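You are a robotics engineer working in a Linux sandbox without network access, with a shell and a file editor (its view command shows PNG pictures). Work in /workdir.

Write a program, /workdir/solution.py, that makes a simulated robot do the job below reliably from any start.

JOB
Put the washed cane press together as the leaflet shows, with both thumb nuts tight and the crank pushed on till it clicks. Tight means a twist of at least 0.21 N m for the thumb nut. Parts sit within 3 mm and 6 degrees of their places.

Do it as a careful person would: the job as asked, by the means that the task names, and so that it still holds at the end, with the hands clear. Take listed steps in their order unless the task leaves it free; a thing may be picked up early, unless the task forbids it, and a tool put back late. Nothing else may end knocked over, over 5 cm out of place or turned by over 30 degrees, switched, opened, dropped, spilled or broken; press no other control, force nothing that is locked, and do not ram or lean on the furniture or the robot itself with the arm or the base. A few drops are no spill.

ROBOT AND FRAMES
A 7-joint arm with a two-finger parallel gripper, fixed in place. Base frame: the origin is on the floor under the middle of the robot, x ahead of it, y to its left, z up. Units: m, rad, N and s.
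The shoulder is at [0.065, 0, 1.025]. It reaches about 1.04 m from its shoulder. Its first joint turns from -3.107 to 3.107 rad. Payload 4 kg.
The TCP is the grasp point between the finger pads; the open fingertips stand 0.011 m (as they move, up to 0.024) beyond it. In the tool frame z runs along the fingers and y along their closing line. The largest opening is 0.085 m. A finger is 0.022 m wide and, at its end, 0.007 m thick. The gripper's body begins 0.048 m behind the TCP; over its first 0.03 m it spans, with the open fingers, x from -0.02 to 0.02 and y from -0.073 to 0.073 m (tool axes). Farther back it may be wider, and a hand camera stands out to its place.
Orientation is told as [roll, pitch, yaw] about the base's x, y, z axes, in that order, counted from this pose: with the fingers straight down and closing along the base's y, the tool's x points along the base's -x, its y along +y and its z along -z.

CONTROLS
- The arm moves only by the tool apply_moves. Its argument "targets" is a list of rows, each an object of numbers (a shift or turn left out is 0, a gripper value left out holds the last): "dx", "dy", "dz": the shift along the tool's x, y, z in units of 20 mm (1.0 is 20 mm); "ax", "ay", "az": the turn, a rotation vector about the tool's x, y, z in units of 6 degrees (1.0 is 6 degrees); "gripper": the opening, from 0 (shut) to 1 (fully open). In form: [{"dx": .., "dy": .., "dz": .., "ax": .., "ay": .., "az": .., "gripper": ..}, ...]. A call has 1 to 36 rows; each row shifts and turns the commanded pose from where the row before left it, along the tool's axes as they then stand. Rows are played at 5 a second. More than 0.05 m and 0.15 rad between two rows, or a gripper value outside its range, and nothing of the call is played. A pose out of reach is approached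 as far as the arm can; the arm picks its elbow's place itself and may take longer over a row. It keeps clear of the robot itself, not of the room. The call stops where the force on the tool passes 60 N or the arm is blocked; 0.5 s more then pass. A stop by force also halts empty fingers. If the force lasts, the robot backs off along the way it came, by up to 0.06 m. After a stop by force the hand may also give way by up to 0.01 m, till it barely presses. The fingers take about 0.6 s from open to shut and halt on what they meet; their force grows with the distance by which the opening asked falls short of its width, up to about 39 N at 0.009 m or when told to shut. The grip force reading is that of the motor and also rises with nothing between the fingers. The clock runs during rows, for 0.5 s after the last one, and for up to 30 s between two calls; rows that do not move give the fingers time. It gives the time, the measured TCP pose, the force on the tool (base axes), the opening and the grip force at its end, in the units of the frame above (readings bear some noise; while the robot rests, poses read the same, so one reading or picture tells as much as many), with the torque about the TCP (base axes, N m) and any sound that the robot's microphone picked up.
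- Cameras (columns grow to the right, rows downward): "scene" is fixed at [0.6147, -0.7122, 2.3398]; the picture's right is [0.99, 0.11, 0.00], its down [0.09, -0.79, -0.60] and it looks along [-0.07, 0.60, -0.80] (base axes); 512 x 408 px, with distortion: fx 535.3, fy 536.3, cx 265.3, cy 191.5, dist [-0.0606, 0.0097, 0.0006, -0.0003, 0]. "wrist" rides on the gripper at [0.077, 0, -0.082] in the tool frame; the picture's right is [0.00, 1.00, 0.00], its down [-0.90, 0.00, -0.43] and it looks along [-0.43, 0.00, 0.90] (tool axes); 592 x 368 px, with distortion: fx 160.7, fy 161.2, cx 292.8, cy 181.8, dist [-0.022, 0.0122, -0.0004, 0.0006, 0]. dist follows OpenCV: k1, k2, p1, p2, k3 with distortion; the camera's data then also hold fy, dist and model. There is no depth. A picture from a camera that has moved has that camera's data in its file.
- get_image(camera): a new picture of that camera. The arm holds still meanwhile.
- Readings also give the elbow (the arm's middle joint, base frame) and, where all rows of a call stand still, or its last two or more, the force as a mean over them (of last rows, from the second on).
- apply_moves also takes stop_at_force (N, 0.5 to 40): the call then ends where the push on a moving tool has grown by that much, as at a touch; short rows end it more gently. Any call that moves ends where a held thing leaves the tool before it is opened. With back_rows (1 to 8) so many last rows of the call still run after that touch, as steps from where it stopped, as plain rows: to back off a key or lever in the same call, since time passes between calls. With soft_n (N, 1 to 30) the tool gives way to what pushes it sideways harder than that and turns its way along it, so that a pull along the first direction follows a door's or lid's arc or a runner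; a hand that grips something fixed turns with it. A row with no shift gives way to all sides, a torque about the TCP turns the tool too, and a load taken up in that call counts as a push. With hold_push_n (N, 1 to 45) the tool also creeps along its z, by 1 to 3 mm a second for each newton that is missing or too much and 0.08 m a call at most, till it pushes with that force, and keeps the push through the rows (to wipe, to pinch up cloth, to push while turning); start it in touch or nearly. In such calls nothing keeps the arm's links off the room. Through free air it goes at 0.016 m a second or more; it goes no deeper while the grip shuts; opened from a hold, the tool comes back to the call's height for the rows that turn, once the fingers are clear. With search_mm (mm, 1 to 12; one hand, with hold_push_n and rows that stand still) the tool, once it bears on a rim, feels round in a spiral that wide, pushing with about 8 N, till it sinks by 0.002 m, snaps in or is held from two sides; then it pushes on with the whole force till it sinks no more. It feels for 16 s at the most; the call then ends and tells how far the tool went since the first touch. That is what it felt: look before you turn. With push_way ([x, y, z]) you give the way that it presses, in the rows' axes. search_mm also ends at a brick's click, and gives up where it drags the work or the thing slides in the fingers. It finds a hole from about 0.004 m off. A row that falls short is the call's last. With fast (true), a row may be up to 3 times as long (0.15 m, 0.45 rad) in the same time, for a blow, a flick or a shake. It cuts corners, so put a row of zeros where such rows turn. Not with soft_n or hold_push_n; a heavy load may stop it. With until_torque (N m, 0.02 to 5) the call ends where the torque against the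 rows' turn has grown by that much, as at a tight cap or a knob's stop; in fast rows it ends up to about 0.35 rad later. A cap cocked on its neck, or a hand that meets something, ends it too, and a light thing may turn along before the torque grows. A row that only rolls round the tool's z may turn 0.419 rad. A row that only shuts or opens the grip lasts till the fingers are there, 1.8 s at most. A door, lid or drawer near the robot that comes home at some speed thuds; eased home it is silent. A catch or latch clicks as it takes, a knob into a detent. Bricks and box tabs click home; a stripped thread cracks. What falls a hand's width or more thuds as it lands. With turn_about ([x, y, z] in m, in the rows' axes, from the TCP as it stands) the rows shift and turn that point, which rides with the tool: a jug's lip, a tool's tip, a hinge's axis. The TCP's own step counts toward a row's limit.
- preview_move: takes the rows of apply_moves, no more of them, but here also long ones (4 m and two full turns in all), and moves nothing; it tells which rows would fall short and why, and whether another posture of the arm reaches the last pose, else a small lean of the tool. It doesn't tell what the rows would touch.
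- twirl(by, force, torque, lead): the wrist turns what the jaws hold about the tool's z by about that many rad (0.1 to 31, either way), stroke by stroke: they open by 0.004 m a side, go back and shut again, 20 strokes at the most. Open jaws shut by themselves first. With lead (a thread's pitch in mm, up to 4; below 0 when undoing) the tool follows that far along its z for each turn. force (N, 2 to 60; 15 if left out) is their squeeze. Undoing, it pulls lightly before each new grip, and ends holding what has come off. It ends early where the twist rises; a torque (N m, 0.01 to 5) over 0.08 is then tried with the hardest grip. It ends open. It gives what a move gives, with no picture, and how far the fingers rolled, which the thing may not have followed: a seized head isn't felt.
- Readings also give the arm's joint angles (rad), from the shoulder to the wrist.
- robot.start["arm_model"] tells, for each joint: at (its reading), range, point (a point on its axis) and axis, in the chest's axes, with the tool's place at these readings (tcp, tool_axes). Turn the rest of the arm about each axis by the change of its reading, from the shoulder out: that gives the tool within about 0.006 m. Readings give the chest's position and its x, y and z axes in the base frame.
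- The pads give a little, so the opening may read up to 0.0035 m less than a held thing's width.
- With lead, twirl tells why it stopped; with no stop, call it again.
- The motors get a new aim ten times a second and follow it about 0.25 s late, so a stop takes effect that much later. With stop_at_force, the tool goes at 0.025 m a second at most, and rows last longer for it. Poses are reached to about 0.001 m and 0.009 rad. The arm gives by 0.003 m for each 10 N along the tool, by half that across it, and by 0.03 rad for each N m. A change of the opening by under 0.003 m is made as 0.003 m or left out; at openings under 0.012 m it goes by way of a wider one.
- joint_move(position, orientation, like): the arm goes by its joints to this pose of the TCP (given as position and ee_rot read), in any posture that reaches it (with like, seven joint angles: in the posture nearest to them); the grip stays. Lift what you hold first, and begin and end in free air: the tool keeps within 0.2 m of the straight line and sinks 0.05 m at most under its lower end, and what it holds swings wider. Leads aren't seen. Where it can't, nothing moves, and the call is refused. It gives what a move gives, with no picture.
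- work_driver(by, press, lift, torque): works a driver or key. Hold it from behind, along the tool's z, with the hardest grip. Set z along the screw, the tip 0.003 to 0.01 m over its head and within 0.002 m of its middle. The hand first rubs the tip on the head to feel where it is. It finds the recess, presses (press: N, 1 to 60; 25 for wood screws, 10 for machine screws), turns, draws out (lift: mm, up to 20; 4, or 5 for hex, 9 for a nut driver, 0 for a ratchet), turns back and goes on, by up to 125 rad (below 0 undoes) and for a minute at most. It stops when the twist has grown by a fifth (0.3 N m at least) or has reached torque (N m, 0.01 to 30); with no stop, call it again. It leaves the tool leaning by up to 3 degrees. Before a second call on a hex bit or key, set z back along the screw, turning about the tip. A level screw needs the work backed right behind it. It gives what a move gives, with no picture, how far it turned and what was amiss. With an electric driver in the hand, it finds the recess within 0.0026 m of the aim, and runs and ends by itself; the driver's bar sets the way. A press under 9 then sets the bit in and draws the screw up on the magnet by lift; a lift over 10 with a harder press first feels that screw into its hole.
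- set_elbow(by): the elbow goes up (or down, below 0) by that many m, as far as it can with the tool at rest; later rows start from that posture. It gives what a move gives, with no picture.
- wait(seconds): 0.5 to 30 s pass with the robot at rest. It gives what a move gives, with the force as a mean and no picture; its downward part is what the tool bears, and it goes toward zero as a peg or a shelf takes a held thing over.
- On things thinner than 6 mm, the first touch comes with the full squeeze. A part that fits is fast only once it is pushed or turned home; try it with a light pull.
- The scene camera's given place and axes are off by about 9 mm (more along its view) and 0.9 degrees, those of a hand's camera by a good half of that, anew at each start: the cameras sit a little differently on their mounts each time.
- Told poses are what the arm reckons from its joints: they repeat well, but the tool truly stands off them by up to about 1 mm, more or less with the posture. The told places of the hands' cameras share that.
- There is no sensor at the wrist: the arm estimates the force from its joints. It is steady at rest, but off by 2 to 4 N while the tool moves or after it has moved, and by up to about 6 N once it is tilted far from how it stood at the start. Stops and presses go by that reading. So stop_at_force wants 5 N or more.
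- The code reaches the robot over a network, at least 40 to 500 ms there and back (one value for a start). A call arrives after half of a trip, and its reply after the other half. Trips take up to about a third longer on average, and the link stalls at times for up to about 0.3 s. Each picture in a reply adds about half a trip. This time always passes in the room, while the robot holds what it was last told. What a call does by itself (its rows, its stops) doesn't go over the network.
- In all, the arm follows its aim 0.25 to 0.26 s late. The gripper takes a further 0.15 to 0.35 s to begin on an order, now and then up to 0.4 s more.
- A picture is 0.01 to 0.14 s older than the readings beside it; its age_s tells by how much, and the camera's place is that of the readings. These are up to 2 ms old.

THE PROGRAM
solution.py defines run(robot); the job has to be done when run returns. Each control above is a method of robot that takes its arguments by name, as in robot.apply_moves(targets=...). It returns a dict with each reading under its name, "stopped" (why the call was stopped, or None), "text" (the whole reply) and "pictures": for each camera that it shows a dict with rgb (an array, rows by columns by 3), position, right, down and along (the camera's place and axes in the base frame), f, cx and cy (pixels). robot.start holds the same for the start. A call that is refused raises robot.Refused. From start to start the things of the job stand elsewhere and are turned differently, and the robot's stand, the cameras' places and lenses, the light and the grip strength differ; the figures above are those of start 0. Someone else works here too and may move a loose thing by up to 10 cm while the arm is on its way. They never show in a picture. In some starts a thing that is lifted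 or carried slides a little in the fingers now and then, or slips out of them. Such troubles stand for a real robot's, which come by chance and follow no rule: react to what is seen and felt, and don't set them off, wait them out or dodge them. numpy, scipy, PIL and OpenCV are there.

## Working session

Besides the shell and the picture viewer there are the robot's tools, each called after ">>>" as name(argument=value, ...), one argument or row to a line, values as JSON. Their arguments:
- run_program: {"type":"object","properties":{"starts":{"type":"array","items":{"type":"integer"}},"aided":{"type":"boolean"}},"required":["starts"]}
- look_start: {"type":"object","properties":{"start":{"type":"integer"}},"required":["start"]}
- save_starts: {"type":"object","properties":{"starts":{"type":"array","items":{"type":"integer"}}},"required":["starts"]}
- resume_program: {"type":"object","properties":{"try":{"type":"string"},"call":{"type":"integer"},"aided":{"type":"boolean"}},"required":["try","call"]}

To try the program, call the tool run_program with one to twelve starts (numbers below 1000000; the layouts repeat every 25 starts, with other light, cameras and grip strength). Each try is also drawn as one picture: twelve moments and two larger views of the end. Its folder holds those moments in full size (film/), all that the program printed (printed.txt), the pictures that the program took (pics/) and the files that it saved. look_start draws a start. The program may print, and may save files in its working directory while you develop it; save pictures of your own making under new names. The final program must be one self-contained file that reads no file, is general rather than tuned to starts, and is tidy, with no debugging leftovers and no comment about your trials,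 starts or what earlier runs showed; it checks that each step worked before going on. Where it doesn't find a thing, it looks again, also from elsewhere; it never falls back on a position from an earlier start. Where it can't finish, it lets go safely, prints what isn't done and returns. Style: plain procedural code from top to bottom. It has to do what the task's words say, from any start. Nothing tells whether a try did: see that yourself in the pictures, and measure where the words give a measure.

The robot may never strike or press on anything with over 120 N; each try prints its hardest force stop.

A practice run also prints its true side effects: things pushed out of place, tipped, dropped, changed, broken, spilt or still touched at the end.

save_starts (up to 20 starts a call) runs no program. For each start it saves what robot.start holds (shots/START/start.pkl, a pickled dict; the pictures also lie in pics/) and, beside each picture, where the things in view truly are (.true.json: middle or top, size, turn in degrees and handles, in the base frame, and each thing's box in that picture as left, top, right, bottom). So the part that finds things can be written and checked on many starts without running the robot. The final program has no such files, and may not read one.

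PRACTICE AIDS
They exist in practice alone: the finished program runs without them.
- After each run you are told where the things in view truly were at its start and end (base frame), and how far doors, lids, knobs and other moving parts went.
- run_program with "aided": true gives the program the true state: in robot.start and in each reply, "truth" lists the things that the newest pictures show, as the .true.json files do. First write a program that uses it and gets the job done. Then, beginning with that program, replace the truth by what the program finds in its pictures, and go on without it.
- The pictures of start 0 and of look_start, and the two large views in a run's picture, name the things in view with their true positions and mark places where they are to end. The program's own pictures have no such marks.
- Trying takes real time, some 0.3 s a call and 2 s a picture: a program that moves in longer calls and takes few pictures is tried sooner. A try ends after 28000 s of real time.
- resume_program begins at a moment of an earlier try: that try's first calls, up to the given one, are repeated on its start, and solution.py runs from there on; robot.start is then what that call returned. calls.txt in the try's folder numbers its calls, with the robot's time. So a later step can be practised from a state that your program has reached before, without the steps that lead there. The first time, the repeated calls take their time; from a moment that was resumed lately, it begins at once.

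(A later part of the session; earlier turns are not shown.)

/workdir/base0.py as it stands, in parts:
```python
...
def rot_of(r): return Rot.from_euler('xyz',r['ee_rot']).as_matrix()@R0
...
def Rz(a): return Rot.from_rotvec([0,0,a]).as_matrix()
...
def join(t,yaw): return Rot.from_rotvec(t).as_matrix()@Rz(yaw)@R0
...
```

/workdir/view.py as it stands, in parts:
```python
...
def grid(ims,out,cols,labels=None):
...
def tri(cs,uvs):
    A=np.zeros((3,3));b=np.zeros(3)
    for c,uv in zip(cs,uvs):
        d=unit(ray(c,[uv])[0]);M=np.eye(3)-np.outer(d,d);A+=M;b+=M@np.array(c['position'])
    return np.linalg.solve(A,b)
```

View /workdir/v/a.png

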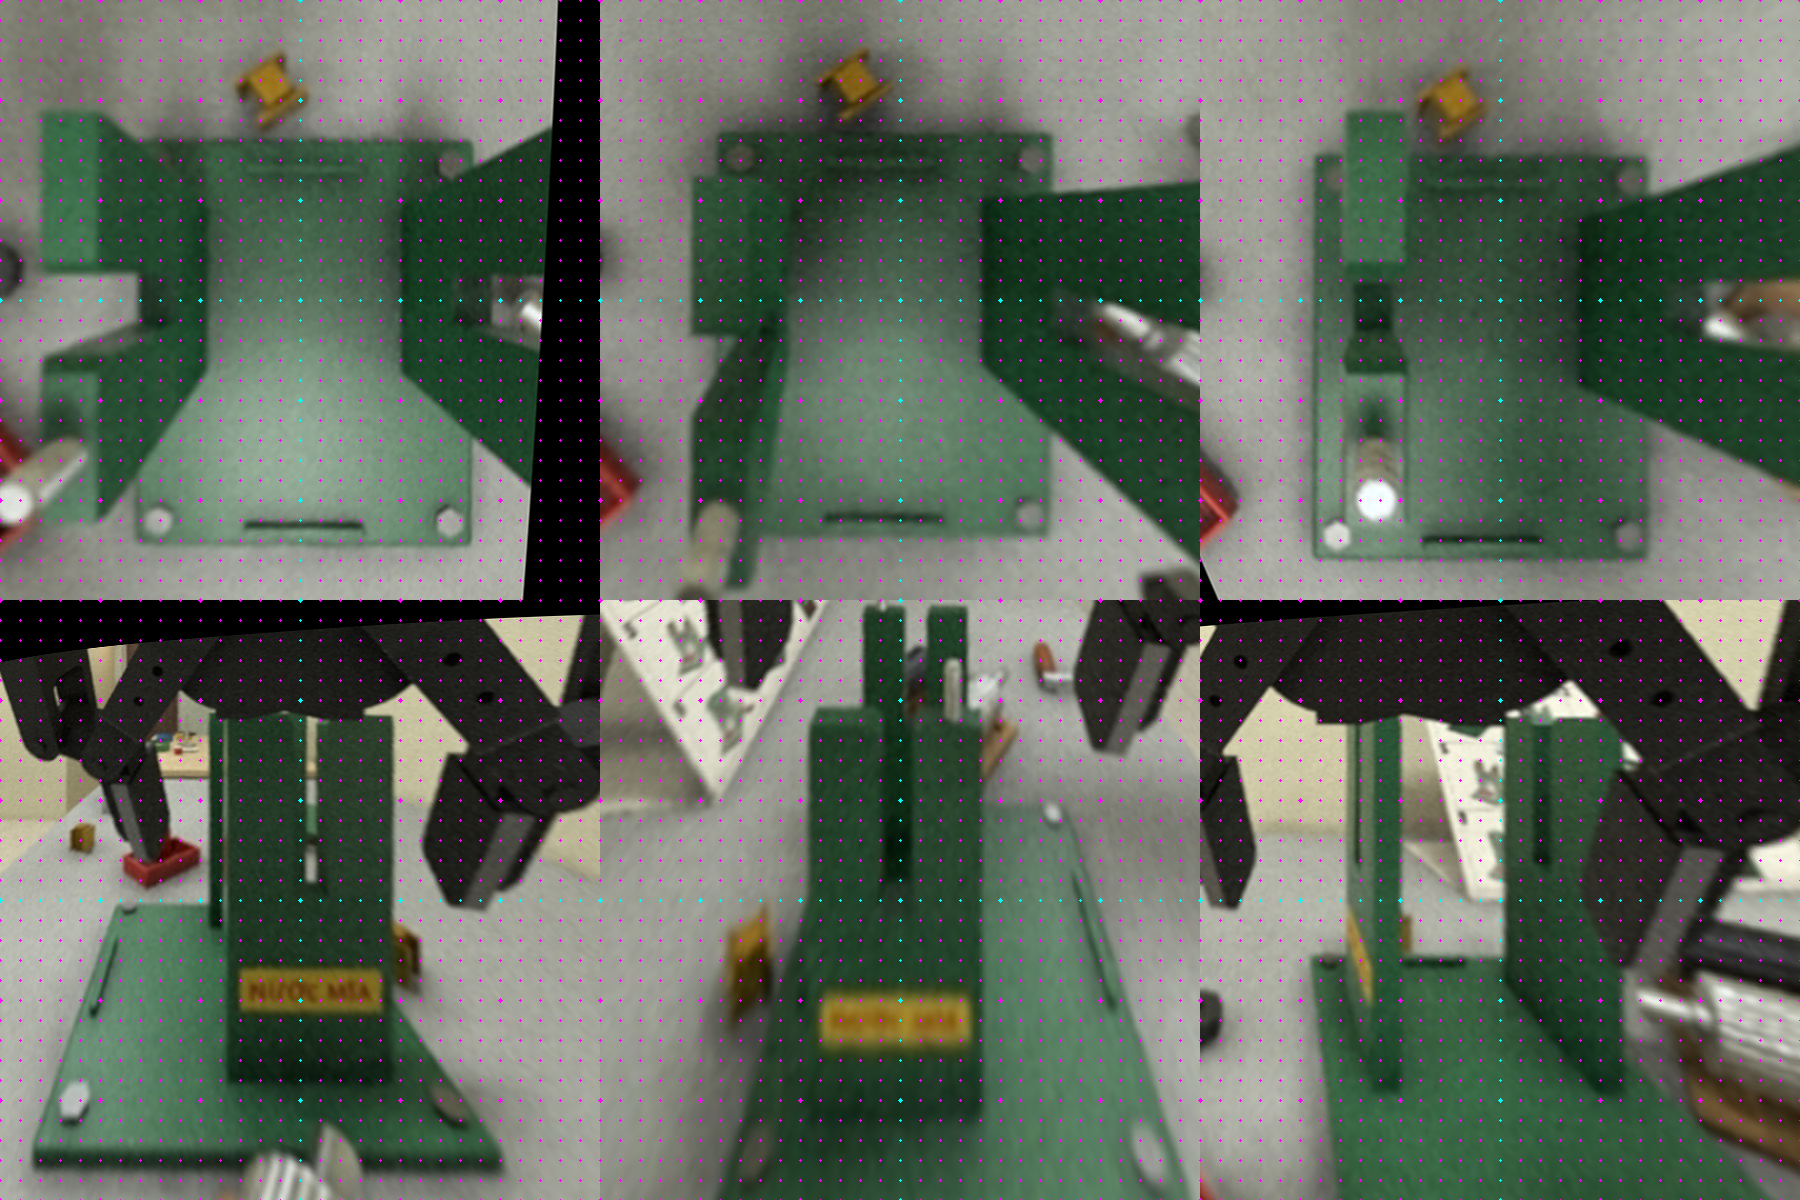

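```bash
cd /workdir; cat > fitlib.py <<'E'
import numpy as np, cv2
from scipy.spatial import ConvexHull
from scipy.spatial.transform import Rotation as Rot

def pose(p=(0,0,0), r=(0,0,0)):
    T=np.eye(4); T[:3,3]=p; T[:3,:3]=r if np.ndim(r)==2 else Rot.from_rotvec(r).as_matrix(); return T
def move(T,P): return np.asarray(P)@T[:3,:3].T+T[:3,3]
inv=np.linalg.inv
def box(x0,x1,y0,y1,z0,z1): return np.array([(x,y,z) for x in(x0,x1) for y in(y0,y1) for z in(z0,z1)],float)
def lathe(axis,profile,centre=(0,0),n=32,phase=0):
    a=(np.arange(n)+phase)*2*np.pi/n
    P=np.array([(h,centre[0]+r*np.cos(t),centre[1]+r*np.sin(t)) for h,r in profile for t in a])
    return np.roll(P,axis,axis=1)
def shape(solids,spacing=0.002):
    planes=[];starts=[];E=[];N=[];off=0
    for P in solids:
        h=ConvexHull(P); starts.append(len(planes)); planes+=list(np.unique(h.equations.round(7),axis=0))
        for i,(tri,nb) in enumerate(zip(h.simplices,h.neighbors)):
            for k,j in enumerate(nb):
                if j>i and h.equations[i,:3]@h.equations[j,:3]<0.9999:
                    E.append(np.delete(tri,k)+off); N.append(h.equations[[i,j],:3])
        off+=len(P)
    V=np.vstack(solids);E=np.array(E);N=np.array(N)
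    m=dict(V=V,planes=np.array(planes),starts=np.array(starts),solids=solids)
    L=np.linalg.norm(V[E[:,1]]-V[E[:,0]],axis=1); cnt=np.maximum(1,np.round(L/spacing).astype(int))
    e=np.repeat(np.arange(len(E)),cnt); t=np.concatenate([(np.arange(c)+.5)/c for c in cnt])
    A,B=V[E[e,0]],V[E[e,1]]; P=A+(B-A)*t[:,None]; D=(B-A)/L[e,None]; N=N[e]
    keep=np.ones(len(P),bool)
    for k in (0,1):
        out=np.cross(D,N[:,k]); out*=np.sign((out*N[:,1-k]).sum(1))[:,None]
        keep&=~inside(m,P+2e-4*out-1e-4*N[:,k])
    m.update(P=P[keep],D=D[keep],N=N[keep],E=E[e][keep],t=t[keep],w=(L/cnt)[e][keep]/spacing,sharp=((N[:,0]*N[:,1]).sum(1)<0.8)[keep])
    return m
def depth(m,P): return np.maximum.reduceat(P@m['planes'][:,:3].T+m['planes'][:,3],m['starts'],axis=1).min(1)
def inside(m,P): return depth(m,P)<0
def hidden(m,eye,P):
    a=m['planes'][:,:3]@eye+m['planes'][:,3]+5e-5; b=(P-eye)@m['planes'][:,:3].T
    b[np.abs(b)<1e-12]=1e-12; t=-a/b
    enter=np.maximum.reduceat(np.where(b<0,t,0),m['starts'],axis=1); leave=np.minimum.reduceat(np.where(b>0,t,1),m['starts'],axis=1)
    return (np.maximum(enter,0)<np.minimum(leave,1)).any(1)
def make_view(c,tool=None):
    T=pose(c['position'],Rot.from_matrix(np.column_stack([c['right'],c['down'],c['along']])).as_matrix())
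    img=cv2.GaussianBlur(np.asarray(c['rgb'],np.float32),(0,0),0.6)
    return dict(rgb=c['rgb'],img=img,told=T,T=T,tool=tool,f=np.array([c['f'],c['fy']]),c=np.array([c['cx'],c['cy']]),dist=np.array(c['dist'],float),others=[])
def pixels(v,P,T=None):
    Q=move(inv(v['T'] if T is None else T),P); z=np.maximum(Q[...,2],1e-3)
    x,y=Q[...,0]/z,Q[...,1]/z; k1,k2,p1,p2,k3=v['dist']; r=np.minimum(x*x+y*y,6)
    g=1+r*(k1+r*(k2+r*k3))
    return np.stack([x*g+2*p1*x*y+p2*(r+2*x*x),y*g+p1*(r+2*y*y)+2*p2*x*y],-1)*v['f']+v['c']
def outline(m,T,v):
    eye=move(inv(T),v['T'][:3,3]); front=(m['N']*(eye-m['P'])[:,None]).sum(2)>0
    i=np.flatnonzero((front[:,0]!=front[:,1])|(front[:,0]&m['sharp']))
    W=move(T,m['P'][i]); uv=pixels(v,W); h,w=v['img'].shape[:2]
    ok=(uv[:,0]>3)&(uv[:,0]<w-4)&(uv[:,1]>3)&(uv[:,1]<h-4)
    i,W=i[ok],W[ok]
    if len(i):
        ok=~hidden(m,eye,m['P'][i])
        for mo,To in v['others']:
            if mo is not m: ok&=~hidden(mo,move(inv(To),v['T'][:3,3]),move(inv(To),W))
        i,W=i[ok],W[ok]
    uv=pixels(v,W); d=pixels(v,W+m['D'][i]@T[:3,:3].T*0.002)-uv; L=np.linalg.norm(d,axis=1)+1e-9
    return i,uv,d[:,::-1]*[1,-1]/L[:,None],np.minimum(L*m['w'][i],2.5)
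def sample(img,uv):
    uv=uv.astype(np.float32); return cv2.remap(img,uv[...,0],uv[...,1],cv2.INTER_LINEAR,borderMode=cv2.BORDER_REPLICATE)
def edges_near(v,uv,n,reach):
    s=np.arange(-np.ceil(2*reach)-2,np.ceil(2*reach)+3)*0.5
    pts=uv[:,None]+s[None,:,None]*n[:,None]; t=(n[:,::-1]*[1,-1])[:,None]
    prof=sum(sample(v['img'],pts+k*t) for k in(-1.2,0,1.2))/3
    g=np.linalg.norm(prof[:,2:]-prof[:,:-2],axis=2); s=s[1:-1]
    l,c,r=g[:,:-2],g[:,1:-1],g[:,2:]; s=s[1:-1]
    peak=(c>=l)&(c>r); at=s+0.25*(l-r)/np.minimum(l-2*c+r,-1e-6)
    q=c*c/(c*c+64)
    val=np.where(peak,np.sqrt(c)*q*np.exp(-2*(np.clip(at,-99,99)/reach)**2),0); k=val.argmax(1); j=np.arange(len(uv))
    return np.where(peak[j,k],at[j,k],0),np.where(peak[j,k],q[j,k],0)
def solve(build,x0,views,prior,reaches=(6,4,3,2,2,1.5,1.5),make=None):
    """build(x)->(list of (shape,pose,vertices or None), camera correction)"""
    x=np.array(x0,float)
    for reach in reaches:
        items,C=build(x)
        if make: items=[(shape(s),T,s) for _,T,s in items]
        obs=[]
        for v in views:
            v['T']=v['told']@C
            for k,(m,T,_) in enumerate(items):
                i,uv,n,w=outline(m,T,v)
                if len(i):
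                    d,q=edges_near(v,uv,n,reach); obs.append((v,k,m,i,uv+n*d[:,None],n,w*q))
        def res(x):
            items,C=build(x);o=[]
            for v,k,m,i,uv,n,w in obs:
                P=m['P'][i]
                if make:
                    V=np.vstack(items[k][2]);P=V[m['E'][i,0]]+(V[m['E'][i,1]]-V[m['E'][i,0]])*m['t'][i,None]
                o.append(((pixels(v,move(items[k][1],P),v['told']@C)-uv)*n).sum(1))
            return np.concatenate(o)
        r=res(x);J=np.column_stack([(res(x+1e-5*e)-r)/1e-5 for e in np.eye(len(x))]);w0=np.concatenate([o[-1] for o in obs])
        dx=np.zeros(len(x))
        for _ in range(6):
            w=w0/(1+((r+J@dx)/(0.25*reach))**2)
            H=(J.T*w)@J+np.diag(1/np.square(prior))
            dx=-np.linalg.solve(H,(J.T*w)@r+(x-x0)/np.square(prior))
        x+=dx
    rr=r+J@dx
    return x,np.sqrt(np.diag(inv(H))),np.sqrt((w*rr**2).sum()/w.sum())
def draw(v,items,P,half,size):
    u=pixels(v,np.array([P],float))[0];s=size/(2*half)
    A=np.array([[s,0,size/2-s*u[0]],[0,s,size/2-s*u[1]]])
    im=cv2.warpAffine(v['rgb'],A,(size,size),flags=cv2.INTER_CUBIC)
    for m,T in items:
        i,uv,n,w=outline(m,T,v)
        for q in uv*s+A[:,2]: cv2.circle(im,(int(q[0]*16),int(q[1]*16)),10,(255,0,255),-1,cv2.LINE_AA,4)
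    return im
E
cat > fitframe.py <<'E'
from view import *
from fitlib import *
L=pickle.load(open('runs/005_start2/log.pkl','rb'))
FING=shape([box(-.012,.012,s*.040,s*.055,-.03,.014) for s in(1,-1)]+[box(-.02,.02,s*.03,s*.075,-.08,-.024) for s in(1,-1)]+[box(-.04,.04,-.05,.05,-.12,-.055)],0.01)
def mk(l):
    v=make_view(l[1],pose(l[2],rot_of({'ee_rot':l[3]})));v['others']=[(FING,v['tool'])];return v
V=[mk(l) for l in L]
D=dict(bx=.083,by0=-.125,by1=.075,bz=.008,xi=.048,xo=.063,cy=.042,top=.187,sl=.008,sb=.11,sx=.056,sy=.03,st=.215,sr=.004,ch=.003,chz=.004,f0=-.116,f1=-.113,k0=.06,k1=.063,fx=.03,fz=.013)
def frame(d):
    S=[box(-d['bx'],d['bx'],d['by0'],d['by1'],0,d['bz']),box(-d['fx'],d['fx'],d['f0'],d['f1'],d['bz'],d['fz']),box(-d['fx'],d['fx'],d['k0'],d['k1'],d['bz'],d['fz'])]
    for s in(1,-1):
        S.append(box(s*d['xi'],s*d['xo'],-d['cy'],d['cy'],d['bz'],d['sb']))
        for t in(1,-1):
            S.append(np.array([(s*x,t*y,z) for x in(d['xi'],d['xo']) for y,z in((d['sl'],d['sb']),(d['cy'],d['sb']),(d['cy'],d['top']),(d['sl']+d['ch'],d['top']),(d['sl'],d['top']-d['chz']))]))
        S.append(lathe(2,[(d['top'],d['sr']),(d['st'],d['sr'])],(s*d['sx'],s*d['sy']),20))
    return S
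if __name__=='__main__':
    M=shape(frame(D));views=V[:20]
    def b(x): return [(M,pose([x[0],x[1],.74],[0,0,x[2]]),None)],pose(x[3:6],x[6:9])
    x,sd,rms=solve(b,[.545,.0486,-1.571,0,0,0,0,0,0],views,[1,1,1]+[.01]*3+[.02]*3,(12,10,8,8,6,6,4,3,3))
    print(x.round(4),rms)
    K=list(D)
    def b2(x): return [(None,pose([x[0],x[1],.74],[0,0,x[2]]),frame(dict(zip(K,x[9:]))))],pose(x[3:6],x[6:9])
    x,sd,rms=solve(b2,list(x)+list(D.values()),views,[1,1,1]+[.01]*3+[.02]*3+[.002]*len(K),(5,4,4,3,3,2,2,2,1.5,1.5),make=True)
    print(x[:9].round(4),sd[:9].round(5),rms);print({k:(round(float(a)*1e3,2),round(float(s)*1e3,2)) for k,a,s in zip(K,x[9:],sd[9:])})
    it,C=b2(x);M=shape(it[0][2]);T=it[0][1]
    pickle.dump((C,T),open('cal2.pkl','wb'))
    grid([draw(V[i],[(M,T)],move(T,[0,0,.12]),110,640) for i in(8,10,12,15,18,3)],'v/a.png',3)
E
time python3 fitframe.py
```

```text
[ 5.4830e-01  5.2500e-02 -1.5667e+00  1.7000e-03 -5.0000e-04  6.7000e-03
 -1.5500e-02  5.7000e-03 -8.5000e-03] 0.701171628913879
[ 0.5487  0.0528 -1.5683  0.0016  0.0027  0.0041 -0.0081  0.0058 -0.0066] [2.0e-05 3.0e-05 3.6e-04 5.0e-05 1.4e-04 2.9e-04 2.1e-04 2.1e-04 2.4e-04] 0.30074639678532994
{'bx': (84.02, 0.06), 'by0': (-128.54, 0.08), 'by1': (74.26, 0.08), 'bz': (8.45, 0.19), 'xi': (48.46, 0.05), 'xo': (60.66, 0.05), 'cy': (41.61, 0.04), 'top': (194.09, 0.26), 'sl': (8.55, 0.03), 'sb': (104.96, 0.34), 'sx': (54.42, 0.08), 'sy': (27.77, 0.07), 'st': (220.48, 0.31), 'sr': (3.02, 0.04), 'ch': (2.77, 0.06), 'chz': (4.22, 0.33), 'f0': (-118.01, 0.12), 'f1': (-113.83, 0.13), 'k0': (57.03, 0.15), 'k1': (61.03, 0.17), 'fx': (29.58, 0.22), 'fz': (13.08, 0.23)}
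real	0m5.718s
user	0m8.947s
sys	0m0.336s
```

View /workdir/v/a.png

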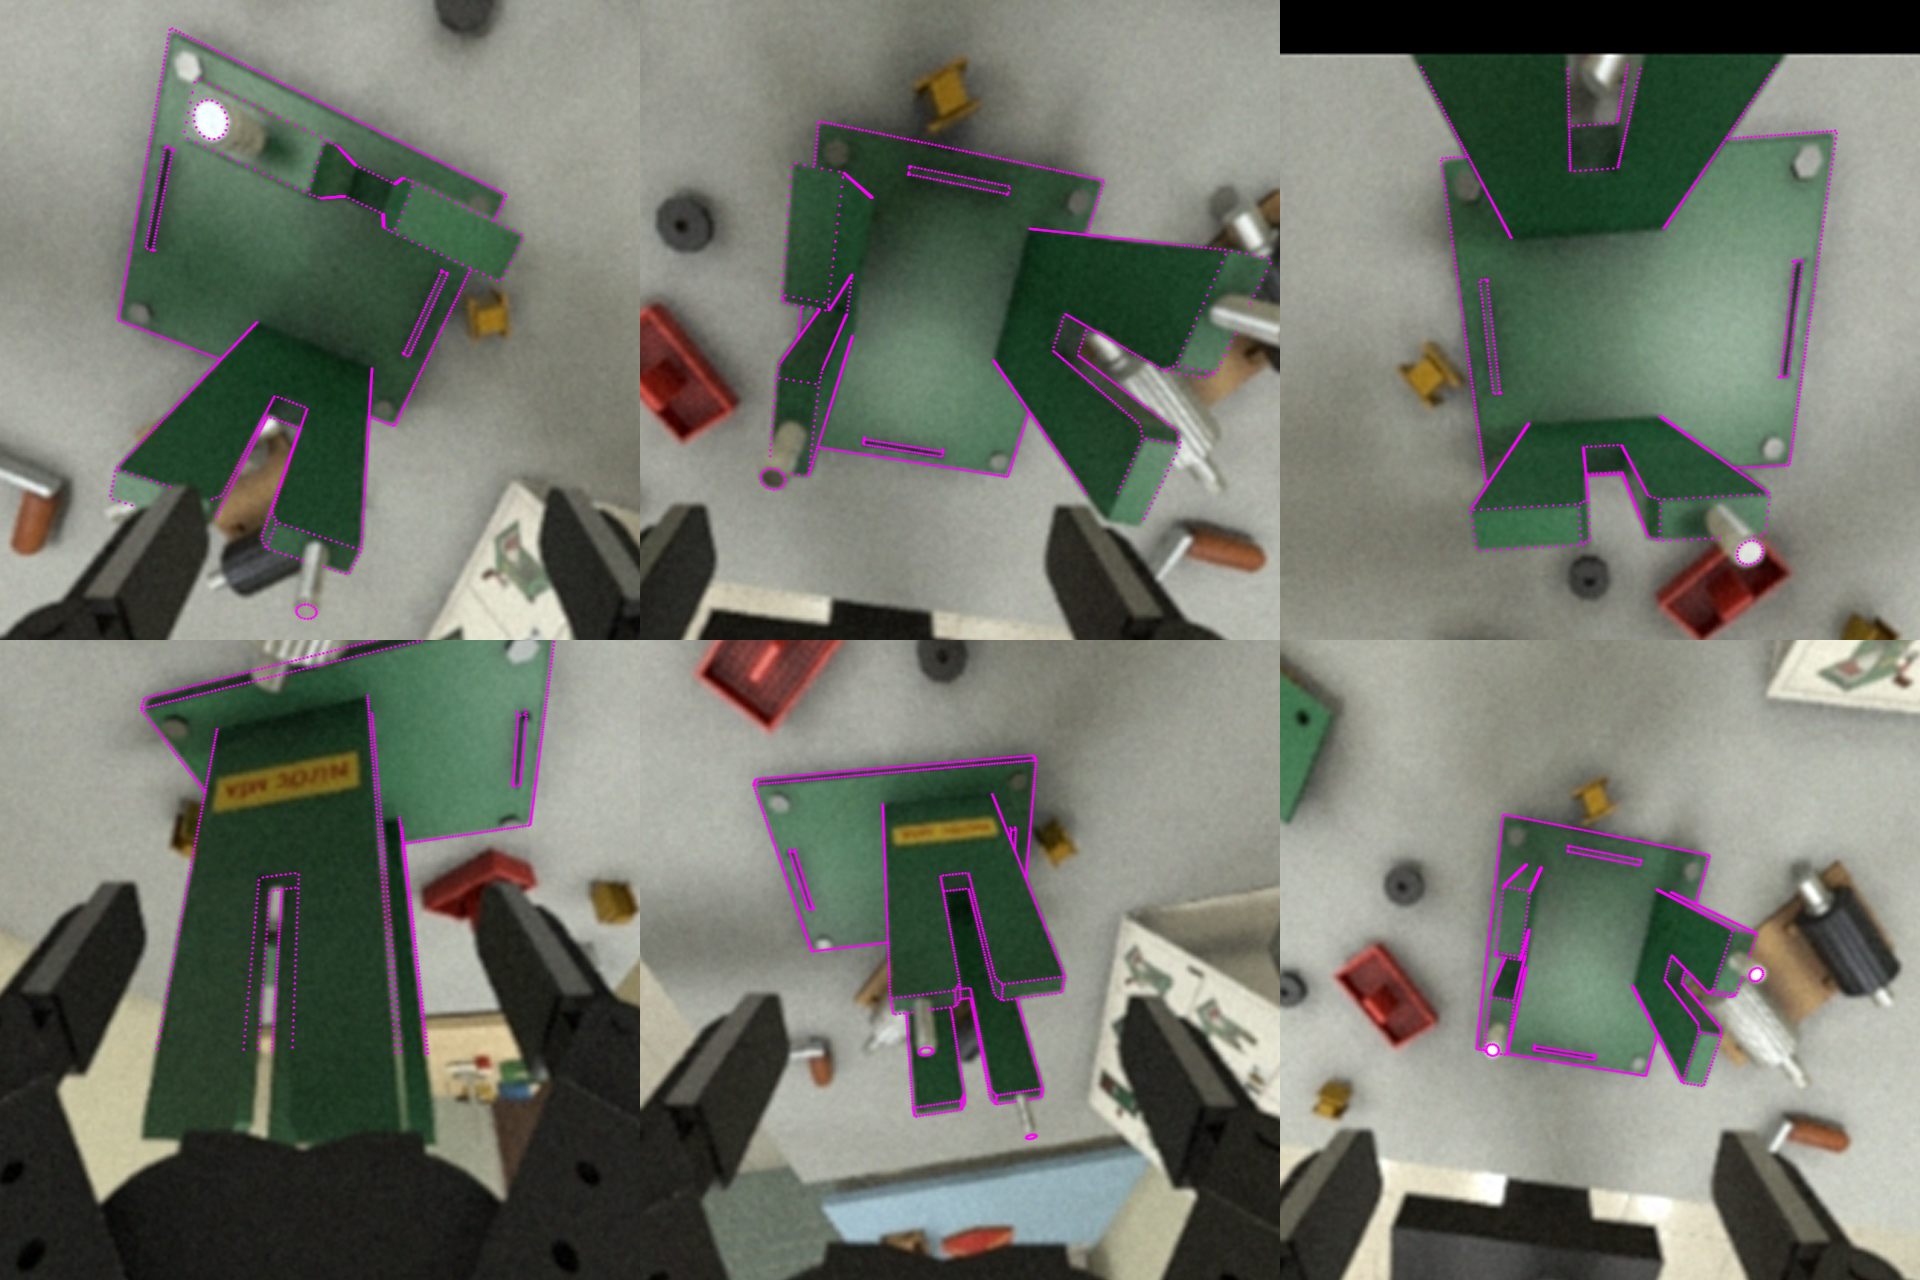

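```bash
cd /workdir; python3 - <<'E'
s=open('fitlib.py').read()
s=s.replace("""        keep&=~inside(m,P+2e-4*out-1e-4*N[:,k])""","""        d=depths(m,P+2e-4*out-1e-4*N[:,k]); d[np.arange(len(P)),owner]=1; keep&=d.min(1)>0""")
s=s.replace("""    keep=np.ones(len(P),bool)""","""    keep=np.ones(len(P),bool); owner=np.searchsorted(np.cumsum([len(s) for s in solids]),E[e,0],'right')""")
s=s.replace("def inside(m,P)","def depths(m,P): return np.maximum.reduceat(P@m['planes'][:,:3].T+m['planes'][:,3],m['starts'],axis=1)\ndef inside(m,P)")
open('fitlib.py','w').write(s)
E
cat > parts.py <<'E'
from fitlib import *
def tray(x,y,h,w,fl=.0015):
    return [box(-x,x,-y,y,0,fl),box(-x,-x+w,-y,y,fl,h),box(x-w,x,-y,y,fl,h),box(-x+w,x-w,-y,-y+w,fl,h),box(-x+w,x-w,y-w,y,fl,h)]
def bevel(x,y,z0,z1,b):
    return np.vstack([box(-x,x,-y+b,y-b,z0,z1-b),box(-x+b,x-b,-y,y,z0,z1-b),box(-x+b,x-b,-y+b,y-b,z0,z1)])
M={}
M['juice pan']=(dict(x=.0465,y=.085,h=.032,w=.0015,d0=-.031,dw=.002,dh=.02),lambda d:tray(d['x'],d['y'],d['h'],d['w'])+[box(-d['x']+d['w'],d['x']-d['w'],d['d0'],d['d0']+d['dw'],.0015,d['dh'])])
M['pulp strainer']=(dict(x=.0425,y=.025,h=.024,w=.002,fx=.012,fy=.0025,fh=.052),lambda d:tray(d['x'],d['y'],d['h'],d['w'])+[box(-d['fx'],d['fx'],-d['fy'],d['fy'],.0015,d['fh'])])
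M['bearing block']=(dict(x=.0115,y=.014,h=.037,xi=.008,yi=.008,hi=.034),lambda d:[box(d['xi'],d['x'],-d['y'],d['y'],0,d['h']),box(-d['x'],-d['xi'],-d['y'],d['y'],0,d['h']),box(-d['xi'],d['xi'],-d['yi'],d['yi'],0,d['hi'])])
M['thumb nut']=(dict(r=.016,h=.018,z=.008,r2=.012,rh=.0035),lambda d:[lathe(2,[(d['z'],d['r']),(d['h'],d['r'])],n=12),lathe(2,[(0,d['r2']),(d['z'],d['r2'])],n=24),lathe(2,[(d['h'],d['rh']),(d['h']+2e-4,d['rh'])],n=16)])
M['pressure roller']=(dict(r=.024,l=.044,rc=.01,lc=.047,ra=.007,la=.068),lambda d:[lathe(0,[(-d[l],d[r]),(d[l],d[r])]) for l,r in(('l','r'),('lc','rc'),('la','ra'))])
M['drive roller']=(dict(r=.024,l=.044,rc=.01,lc=.047,ra=.007,la=.068,lb=.076,q=.005,lt=.091,le=.095,qt=.003),lambda d:[lathe(0,[(-d[l],d[r]),(d[l],d[r])]) for l,r in(('l','r'),('lc','rc'))]+[lathe(0,[(-d['la'],d['ra']),(d['lb'],d['ra'])]),np.vstack([box(d['lb'],d['lt'],-d['q'],d['q'],-d['q'],d['q']),box(d['lt'],d['le'],-d['qt'],d['qt'],-d['qt'],d['qt'])[4:]])])
M['top yoke']=(dict(x=.07,y=.042,t=.008,fx=.02,fy=.006,fh=.02,hx=.0545,hy=.028,hr=.004,b=.002),lambda d:[box(-d['x'],d['x'],-d['y'],d['y'],-d['t'],0),bevel(d['fx'],d['fy'],0,d['fh'],d['b'])]+[lathe(2,[(0,d['hr']),(2e-4,d['hr'])],(s*d['hx'],s*d['hy']),20) for s in(1,-1)])
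# crank: hub axis along x from its mouth, arm along y
M['press crank']=(dict(rh=.013,lh=.026,a0=.02,a1=.026,aw=.009,ay=.095,y=.083,r=.012,le=.098,b=.006,rb=.008),lambda d:[lathe(0,[(0,d['rh']),(d['lh'],d['rh'])]),box(d['a0'],d['a1'],0,d['ay'],-d['aw'],d['aw']),lathe(0,[(d['a1'],d['rb']),(d['a1']+d['b'],d['r']),(d['le']-d['b'],d['r']),(d['le'],d['rb'])],(d['y'],0))])
E
cat > fitparts.py <<'E'
from fitframe import *
from parts import M
import sys
C,TF=pickle.load(open('cal2.pkl','rb'))
TR={}
for t in json.load(open('shots/2/pics/000_scene.true.json'))['things']: TR.setdefault(t['name'],t)
ims=[]
for name,(D,f) in M.items():
    t=TR[name];c=np.array(t['centre']);y=np.radians(t['yaw']);z=.74
    views=[v for v,l in zip(V,L) if l[0]==name]
    if name=='pulp strainer': views+=[V[8],V[10],V[18],V[19],V[14],V[17]]
    if 'roller' in name: y=np.radians(-126);z=.773
    if name=='drive roller': c=c-.0135*np.array([np.cos(y),np.sin(y),0])
    if name=='top yoke': z=.778
    if name=='press crank':
        y-=np.pi/2;z=.753;c=c-Rz(y)@[.049,.041,0]
    m=shape(f(D),.001)
    best=None
    for dy in ((0,np.pi) if name=='juice pan' else (0,np.pi/12) if name=='thumb nut' else (0,)):
        def b(x): return [(m,pose([x[0],x[1],x[3]],[0,0,x[2]]),None)],C
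        x,sd,rms=solve(b,[c[0],c[1],y+dy,z],views,[1,1,1,.003 if name=='top yoke' else 1e-5],(6,4,3,3))
        print(name,dy,rms)
        if best is None or rms<best[1]: best=x,rms
    x=best[0];K=list(D)
    def b2(x): return [(None,pose([x[0],x[1],x[3]],[0,0,x[2]]),f(dict(zip(K,x[4:]))))],C
    x,sd,rms=solve(b2,list(x)+list(D.values()),views,[1,1,1,.003 if name in('top yoke','pressure roller','drive roller') else 1e-5]+[.001]*len(K),(6,5,4,4,3,3,2,2,2,1.5,1.5),make=True)
    print(name,x[:2].round(4),np.degrees(x[2]).round(1),x[3].round(4),t['centre'],t['yaw'],round(rms,2));print('   ',' '.join('%s=%.1f(%.1f)'%(k,a*1e3,s*1e3) for k,a,s in zip(K,x[4:],sd[4:])))
    it,_=b2(x);m=shape(it[0][2],.0015);T=it[0][1]
    ims+=[draw(v,[(m,T)],t['centre'],{'bearing block':32,'thumb nut':32,'pulp strainer':65}.get(name,105),480) for v in (views[0],views[3 if name=='pulp strainer' else 1])]
grid(ims,'v/a.png',4)
E
python3 fitframe.py; time python3 fitparts.py
```

```text
[ 5.4820e-01  5.2500e-02 -1.5678e+00  1.8000e-03 -4.0000e-04  6.8000e-03
 -1.5300e-02  5.4000e-03 -8.7000e-03] 0.7088575633124545
[ 0.5487  0.0528 -1.5683  0.0016  0.0027  0.004  -0.0081  0.0058 -0.0066] [2.0e-05 3.0e-05 3.6e-04 5.0e-05 1.4e-04 2.9e-04 2.1e-04 2.1e-04 2.4e-04] 0.3071827961262028
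{'bx': (84.02, 0.06), 'by0': (-128.54, 0.08), 'by1': (74.27, 0.08), 'bz': (8.47, 0.19), 'xi': (48.47, 0.05), 'xo': (60.66, 0.05), 'cy': (41.61, 0.04), 'top': (194.1, 0.26), 'sl': (8.55, 0.03), 'sb': (104.97, 0.34), 'sx': (54.52, 0.07), 'sy': (27.82, 0.06), 'st': (220.36, 0.3), 'sr': (3.2, 0.03), 'ch': (2.77, 0.06), 'chz': (4.27, 0.33), 'f0': (-118.01, 0.12), 'f1': (-113.84, 0.13), 'k0': (57.04, 0.15), 'k1': (61.03, 0.17), 'fx': (29.58, 0.22), 'fz': (13.09, 0.23)}
juice pan 0 0.8020437184387391
juice pan 3.141592653589793 0.7789853863310527
juice pan [0.3539 0.5154] 193.4 0.74 [0.356, 0.513, 0.756] 13.0 0.44
    x=46.0(0.0) y=85.1(0.0) h=25.1(0.1) w=0.5(0.0) d0=-29.2(0.2) dw=1.4(0.2) dh=19.1(0.4)
pulp strainer 0 0.8024211742576072
pulp strainer [0.4589 0.2201] -138.2 0.74 [0.46, 0.219, 0.766] -138.0 0.4
    x=39.1(0.1) y=22.6(0.1) h=21.5(0.1) w=0.3(0.1) fx=11.6(0.3) fy=2.1(0.1) fh=50.0(0.5)
bearing block 0 0.7218616324105392
bearing block [0.3408 0.2736] -13.9 0.74 [0.343, 0.271, 0.758] -13.0 0.45
    x=10.1(0.1) y=14.2(0.1) h=32.5(0.2) xi=9.3(0.1) yi=7.5(0.1) hi=31.5(0.3)
thumb nut 0 1.0187537775823128
thumb nut 0.2617993877991494 1.0079646305527679
thumb nut [0.448  0.3147] 46.0 0.74 [0.45, 0.312, 0.749] 25.0 0.32
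    r=15.8(0.0) h=13.6(0.1) z=4.3(0.6) r2=12.0(1.0) rh=3.9(0.1)
pressure roller 0 0.8886012656298373
pressure roller [ 0.5767 -0.1609] -126.2 0.7691 [0.58, -0.161, 0.773] -27.0 0.32
    r=22.9(0.0) l=43.9(0.1) rc=8.4(0.3) lc=46.4(0.2) ra=7.8(0.1) la=70.9(0.1)
drive roller 0 1.0251306299491507
drive roller [ 0.5026 -0.103 ] -126.1 0.7683 [0.496, -0.116, 0.773] 21.0 0.31
    r=23.9(0.0) l=40.8(0.1) rc=9.5(0.2) lc=46.9(0.1) ra=8.0(0.1) la=68.1(0.1) lb=75.7(0.1) q=6.2(0.1) lt=91.1(0.4) le=94.7(0.2) qt=3.4(0.4)
top yoke 0 0.4754020200014913
top yoke [0.6564 0.3415] -115.4 0.7681 [0.658, 0.339, 0.771] -116.0 0.24
    x=69.5(0.1) y=41.7(0.0) t=7.5(0.9) fx=19.4(0.2) fy=5.2(0.3) fh=23.4(0.3) hx=54.6(0.1) hy=27.8(0.1) hr=4.9(0.1) b=-1.3(0.3)
press crank 0 0.9215143346233907
press crank [ 0.3107 -0.1561] -96.5 0.753 [0.345, -0.211, 0.753] -7.0 0.36
    rh=11.8(0.1) lh=26.9(0.2) a0=20.5(0.1) a1=26.7(0.1) aw=2.3(0.1) ay=94.4(0.4) y=79.4(0.1) r=11.1(0.1) le=97.0(0.2) b=4.1(0.1) rb=6.1(0.3)
real	0m3.628s
user	0m5.213s
sys	0m0.140s
```

View /workdir/v/a.png

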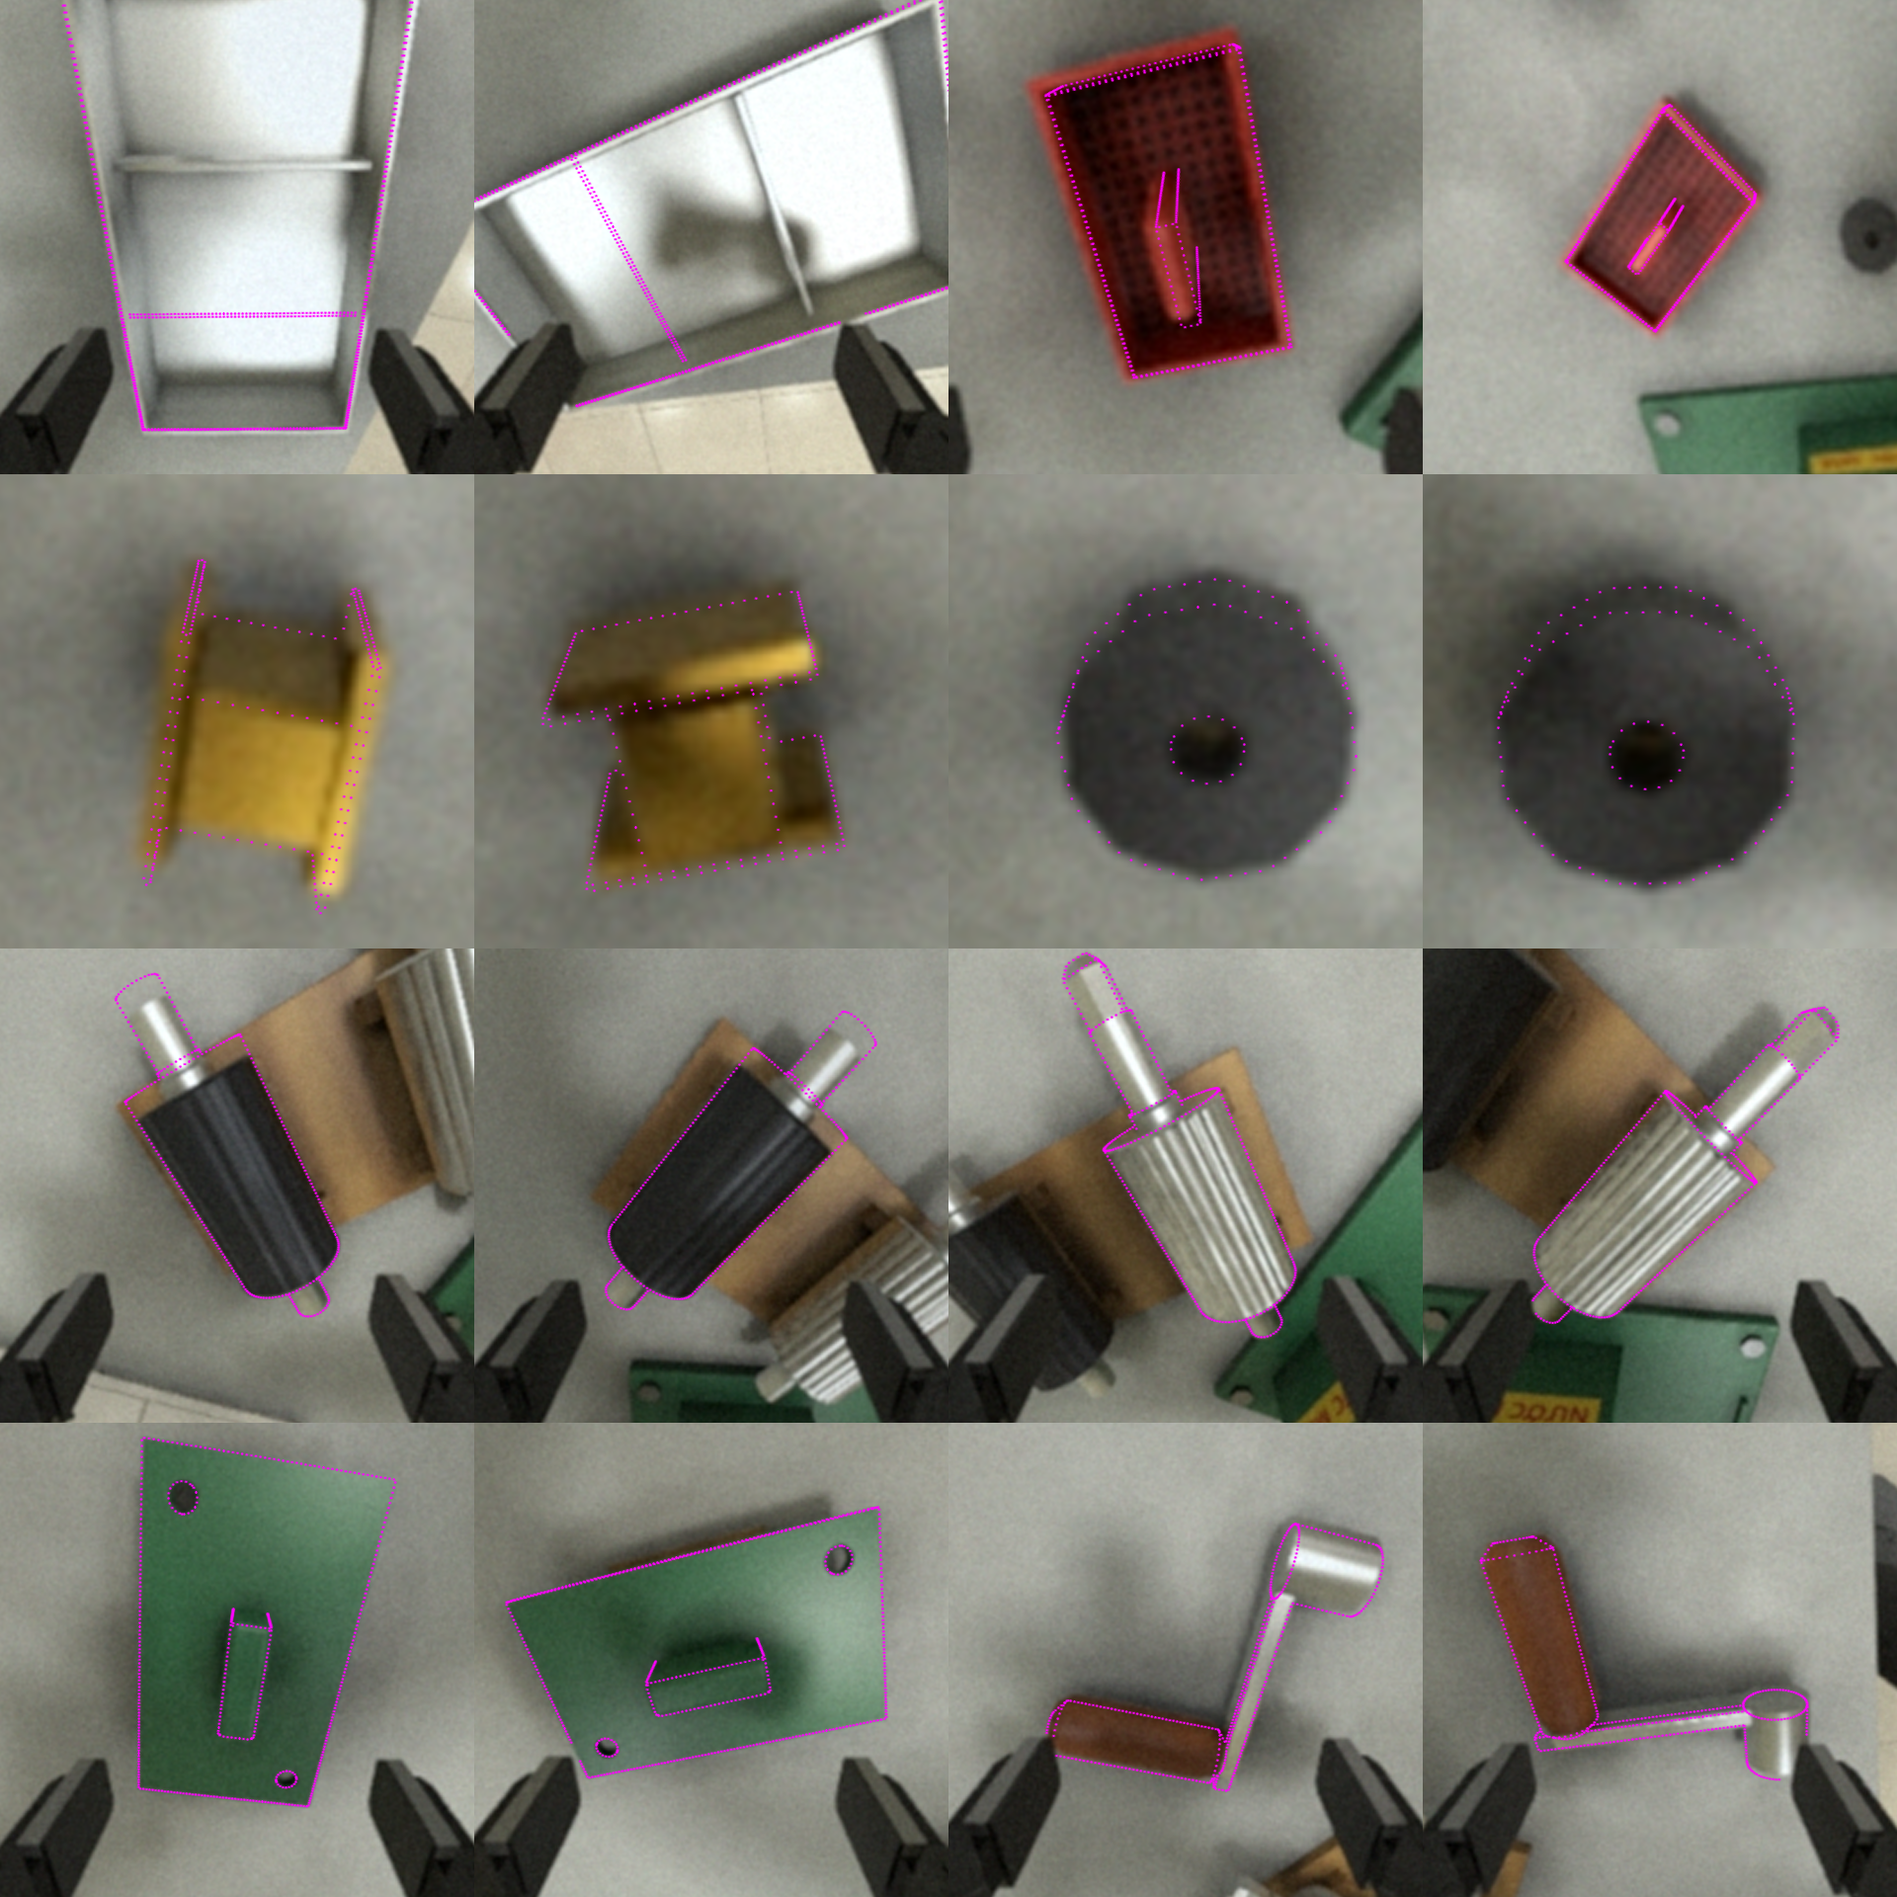

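```bash
cd /workdir; cat > t1.py <<'E'
from fitframe import *
from parts import M
D.update(bx=.084,by0=-.1285,by1=.0743,bz=.0085,xi=.0485,xo=.0606,cy=.0416,top=.194,sl=.0085,sb=.105,sx=.0545,sy=.028,st=.2204,sr=.0032,ch=.003,chz=.008,f0=-.118,f1=-.114,k0=.057,k1=.061)
K=list(D)
def b2(x): return [(None,pose([x[0],x[1],x[9]],[x[10],x[11],x[2]]),frame(dict(zip(K,x[12:]))))],pose(x[3:6],x[6:9])
for z0 in (.74,.7445):
    x0=[0.5487,0.0528,-1.5683,0.0016,0.0027-(z0-.74)*.43,0.004-(z0-.74)*.9,-0.0081,0.0058,-0.0066,z0,0,0]
    x,sd,rms=solve(b2,x0+list(D.values()),V[:20],[1,1,1]+[.01]*3+[.02]*3+[.01,.01,.01]+[.002]*len(K),(3,3,2,2,2,1.5,1.5,1.5),make=True)
    print(x[:12].round(4),sd[:12].round(5),rms);print(' '.join('%s=%.1f'%(k,a*1e3) for k,a in zip(K,x[12:])))
it,C=b2(x);m=shape(it[0][2]);T=it[0][1]
pickle.dump((C,T),open('cal2.pkl','wb'))
grid([draw(V[i],[],move(T,P),30,480) for i,P in((14,[.08,-.12,0]),(15,[.08,-.1,0]),(16,[.08,.07,0]),(19,[-.08,-.12,0]))]+[draw(V[i],[(m,T)],move(T,P),30,480) for i,P in((14,[.08,-.12,0]),(15,[.08,-.1,0]),(16,[.08,.07,0]),(19,[-.08,-.12,0]))],'v/a.png',4)
for l in L[14:20]: print(l[2],l[3])
E
python3 t1.py
```

```text
[ 5.4850e-01  5.2700e-02 -1.5669e+00  1.5000e-03  4.4000e-03  2.0000e-04
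 -7.8000e-03  6.2000e-03 -7.4000e-03  7.4200e-01  8.0000e-04  1.8000e-03] [8.0e-05 5.0e-05 4.0e-04 4.0e-05 2.4e-04 5.2e-04 2.1e-04 2.1e-04 2.8e-04
 2.9e-04 4.1e-04 4.1e-04] 0.29752939725801136
bx=84.7 by0=-129.4 by1=74.9 bz=8.2 xi=48.9 xo=61.0 cy=41.9 top=195.2 sl=8.6 sb=105.6 sx=55.0 sy=28.0 st=221.7 sr=3.2 ch=2.8 chz=4.4 f0=-118.8 f1=-114.6 k0=57.6 k1=61.6 fx=29.7 fz=12.8
[ 5.4830e-01  5.2500e-02 -1.5659e+00  1.6000e-03  5.7000e-03 -2.4000e-03
 -7.0000e-03  6.4000e-03 -8.2000e-03  7.5120e-01 -8.0000e-04  2.4000e-03] [7.0e-05 5.0e-05 4.1e-04 4.0e-05 2.5e-04 5.3e-04 2.0e-04 2.1e-04 3.0e-04
 2.9e-04 4.0e-04 3.9e-04] 0.30518545612151565
bx=85.3 by0=-129.9 by1=75.6 bz=1.3 xi=48.9 xo=61.1 cy=42.0 top=188.7 sl=8.7 sb=99.4 sx=55.0 sy=28.0 st=215.5 sr=3.2 ch=2.8 chz=4.2 f0=-117.6 f1=-114.0 k0=57.8 k1=61.5 fx=29.5 fz=8.7
[0.4321, -0.0075, 0.8998] [0.0, -0.502, 0.611]
[0.5181, -0.0684, 0.9003] [-0.007, -0.497, 1.284]
[0.6229, -0.0632, 0.9001] [0.007, -0.497, 1.959]
[0.6054, 0.1453, 1.0264] [0.096, -0.171, -2.515]
[0.5294, 0.1896, 1.0187] [0.152, -0.298, -1.642]
[0.4076, 0.1287, 0.8991] [0.0, -0.497, -0.276]
```

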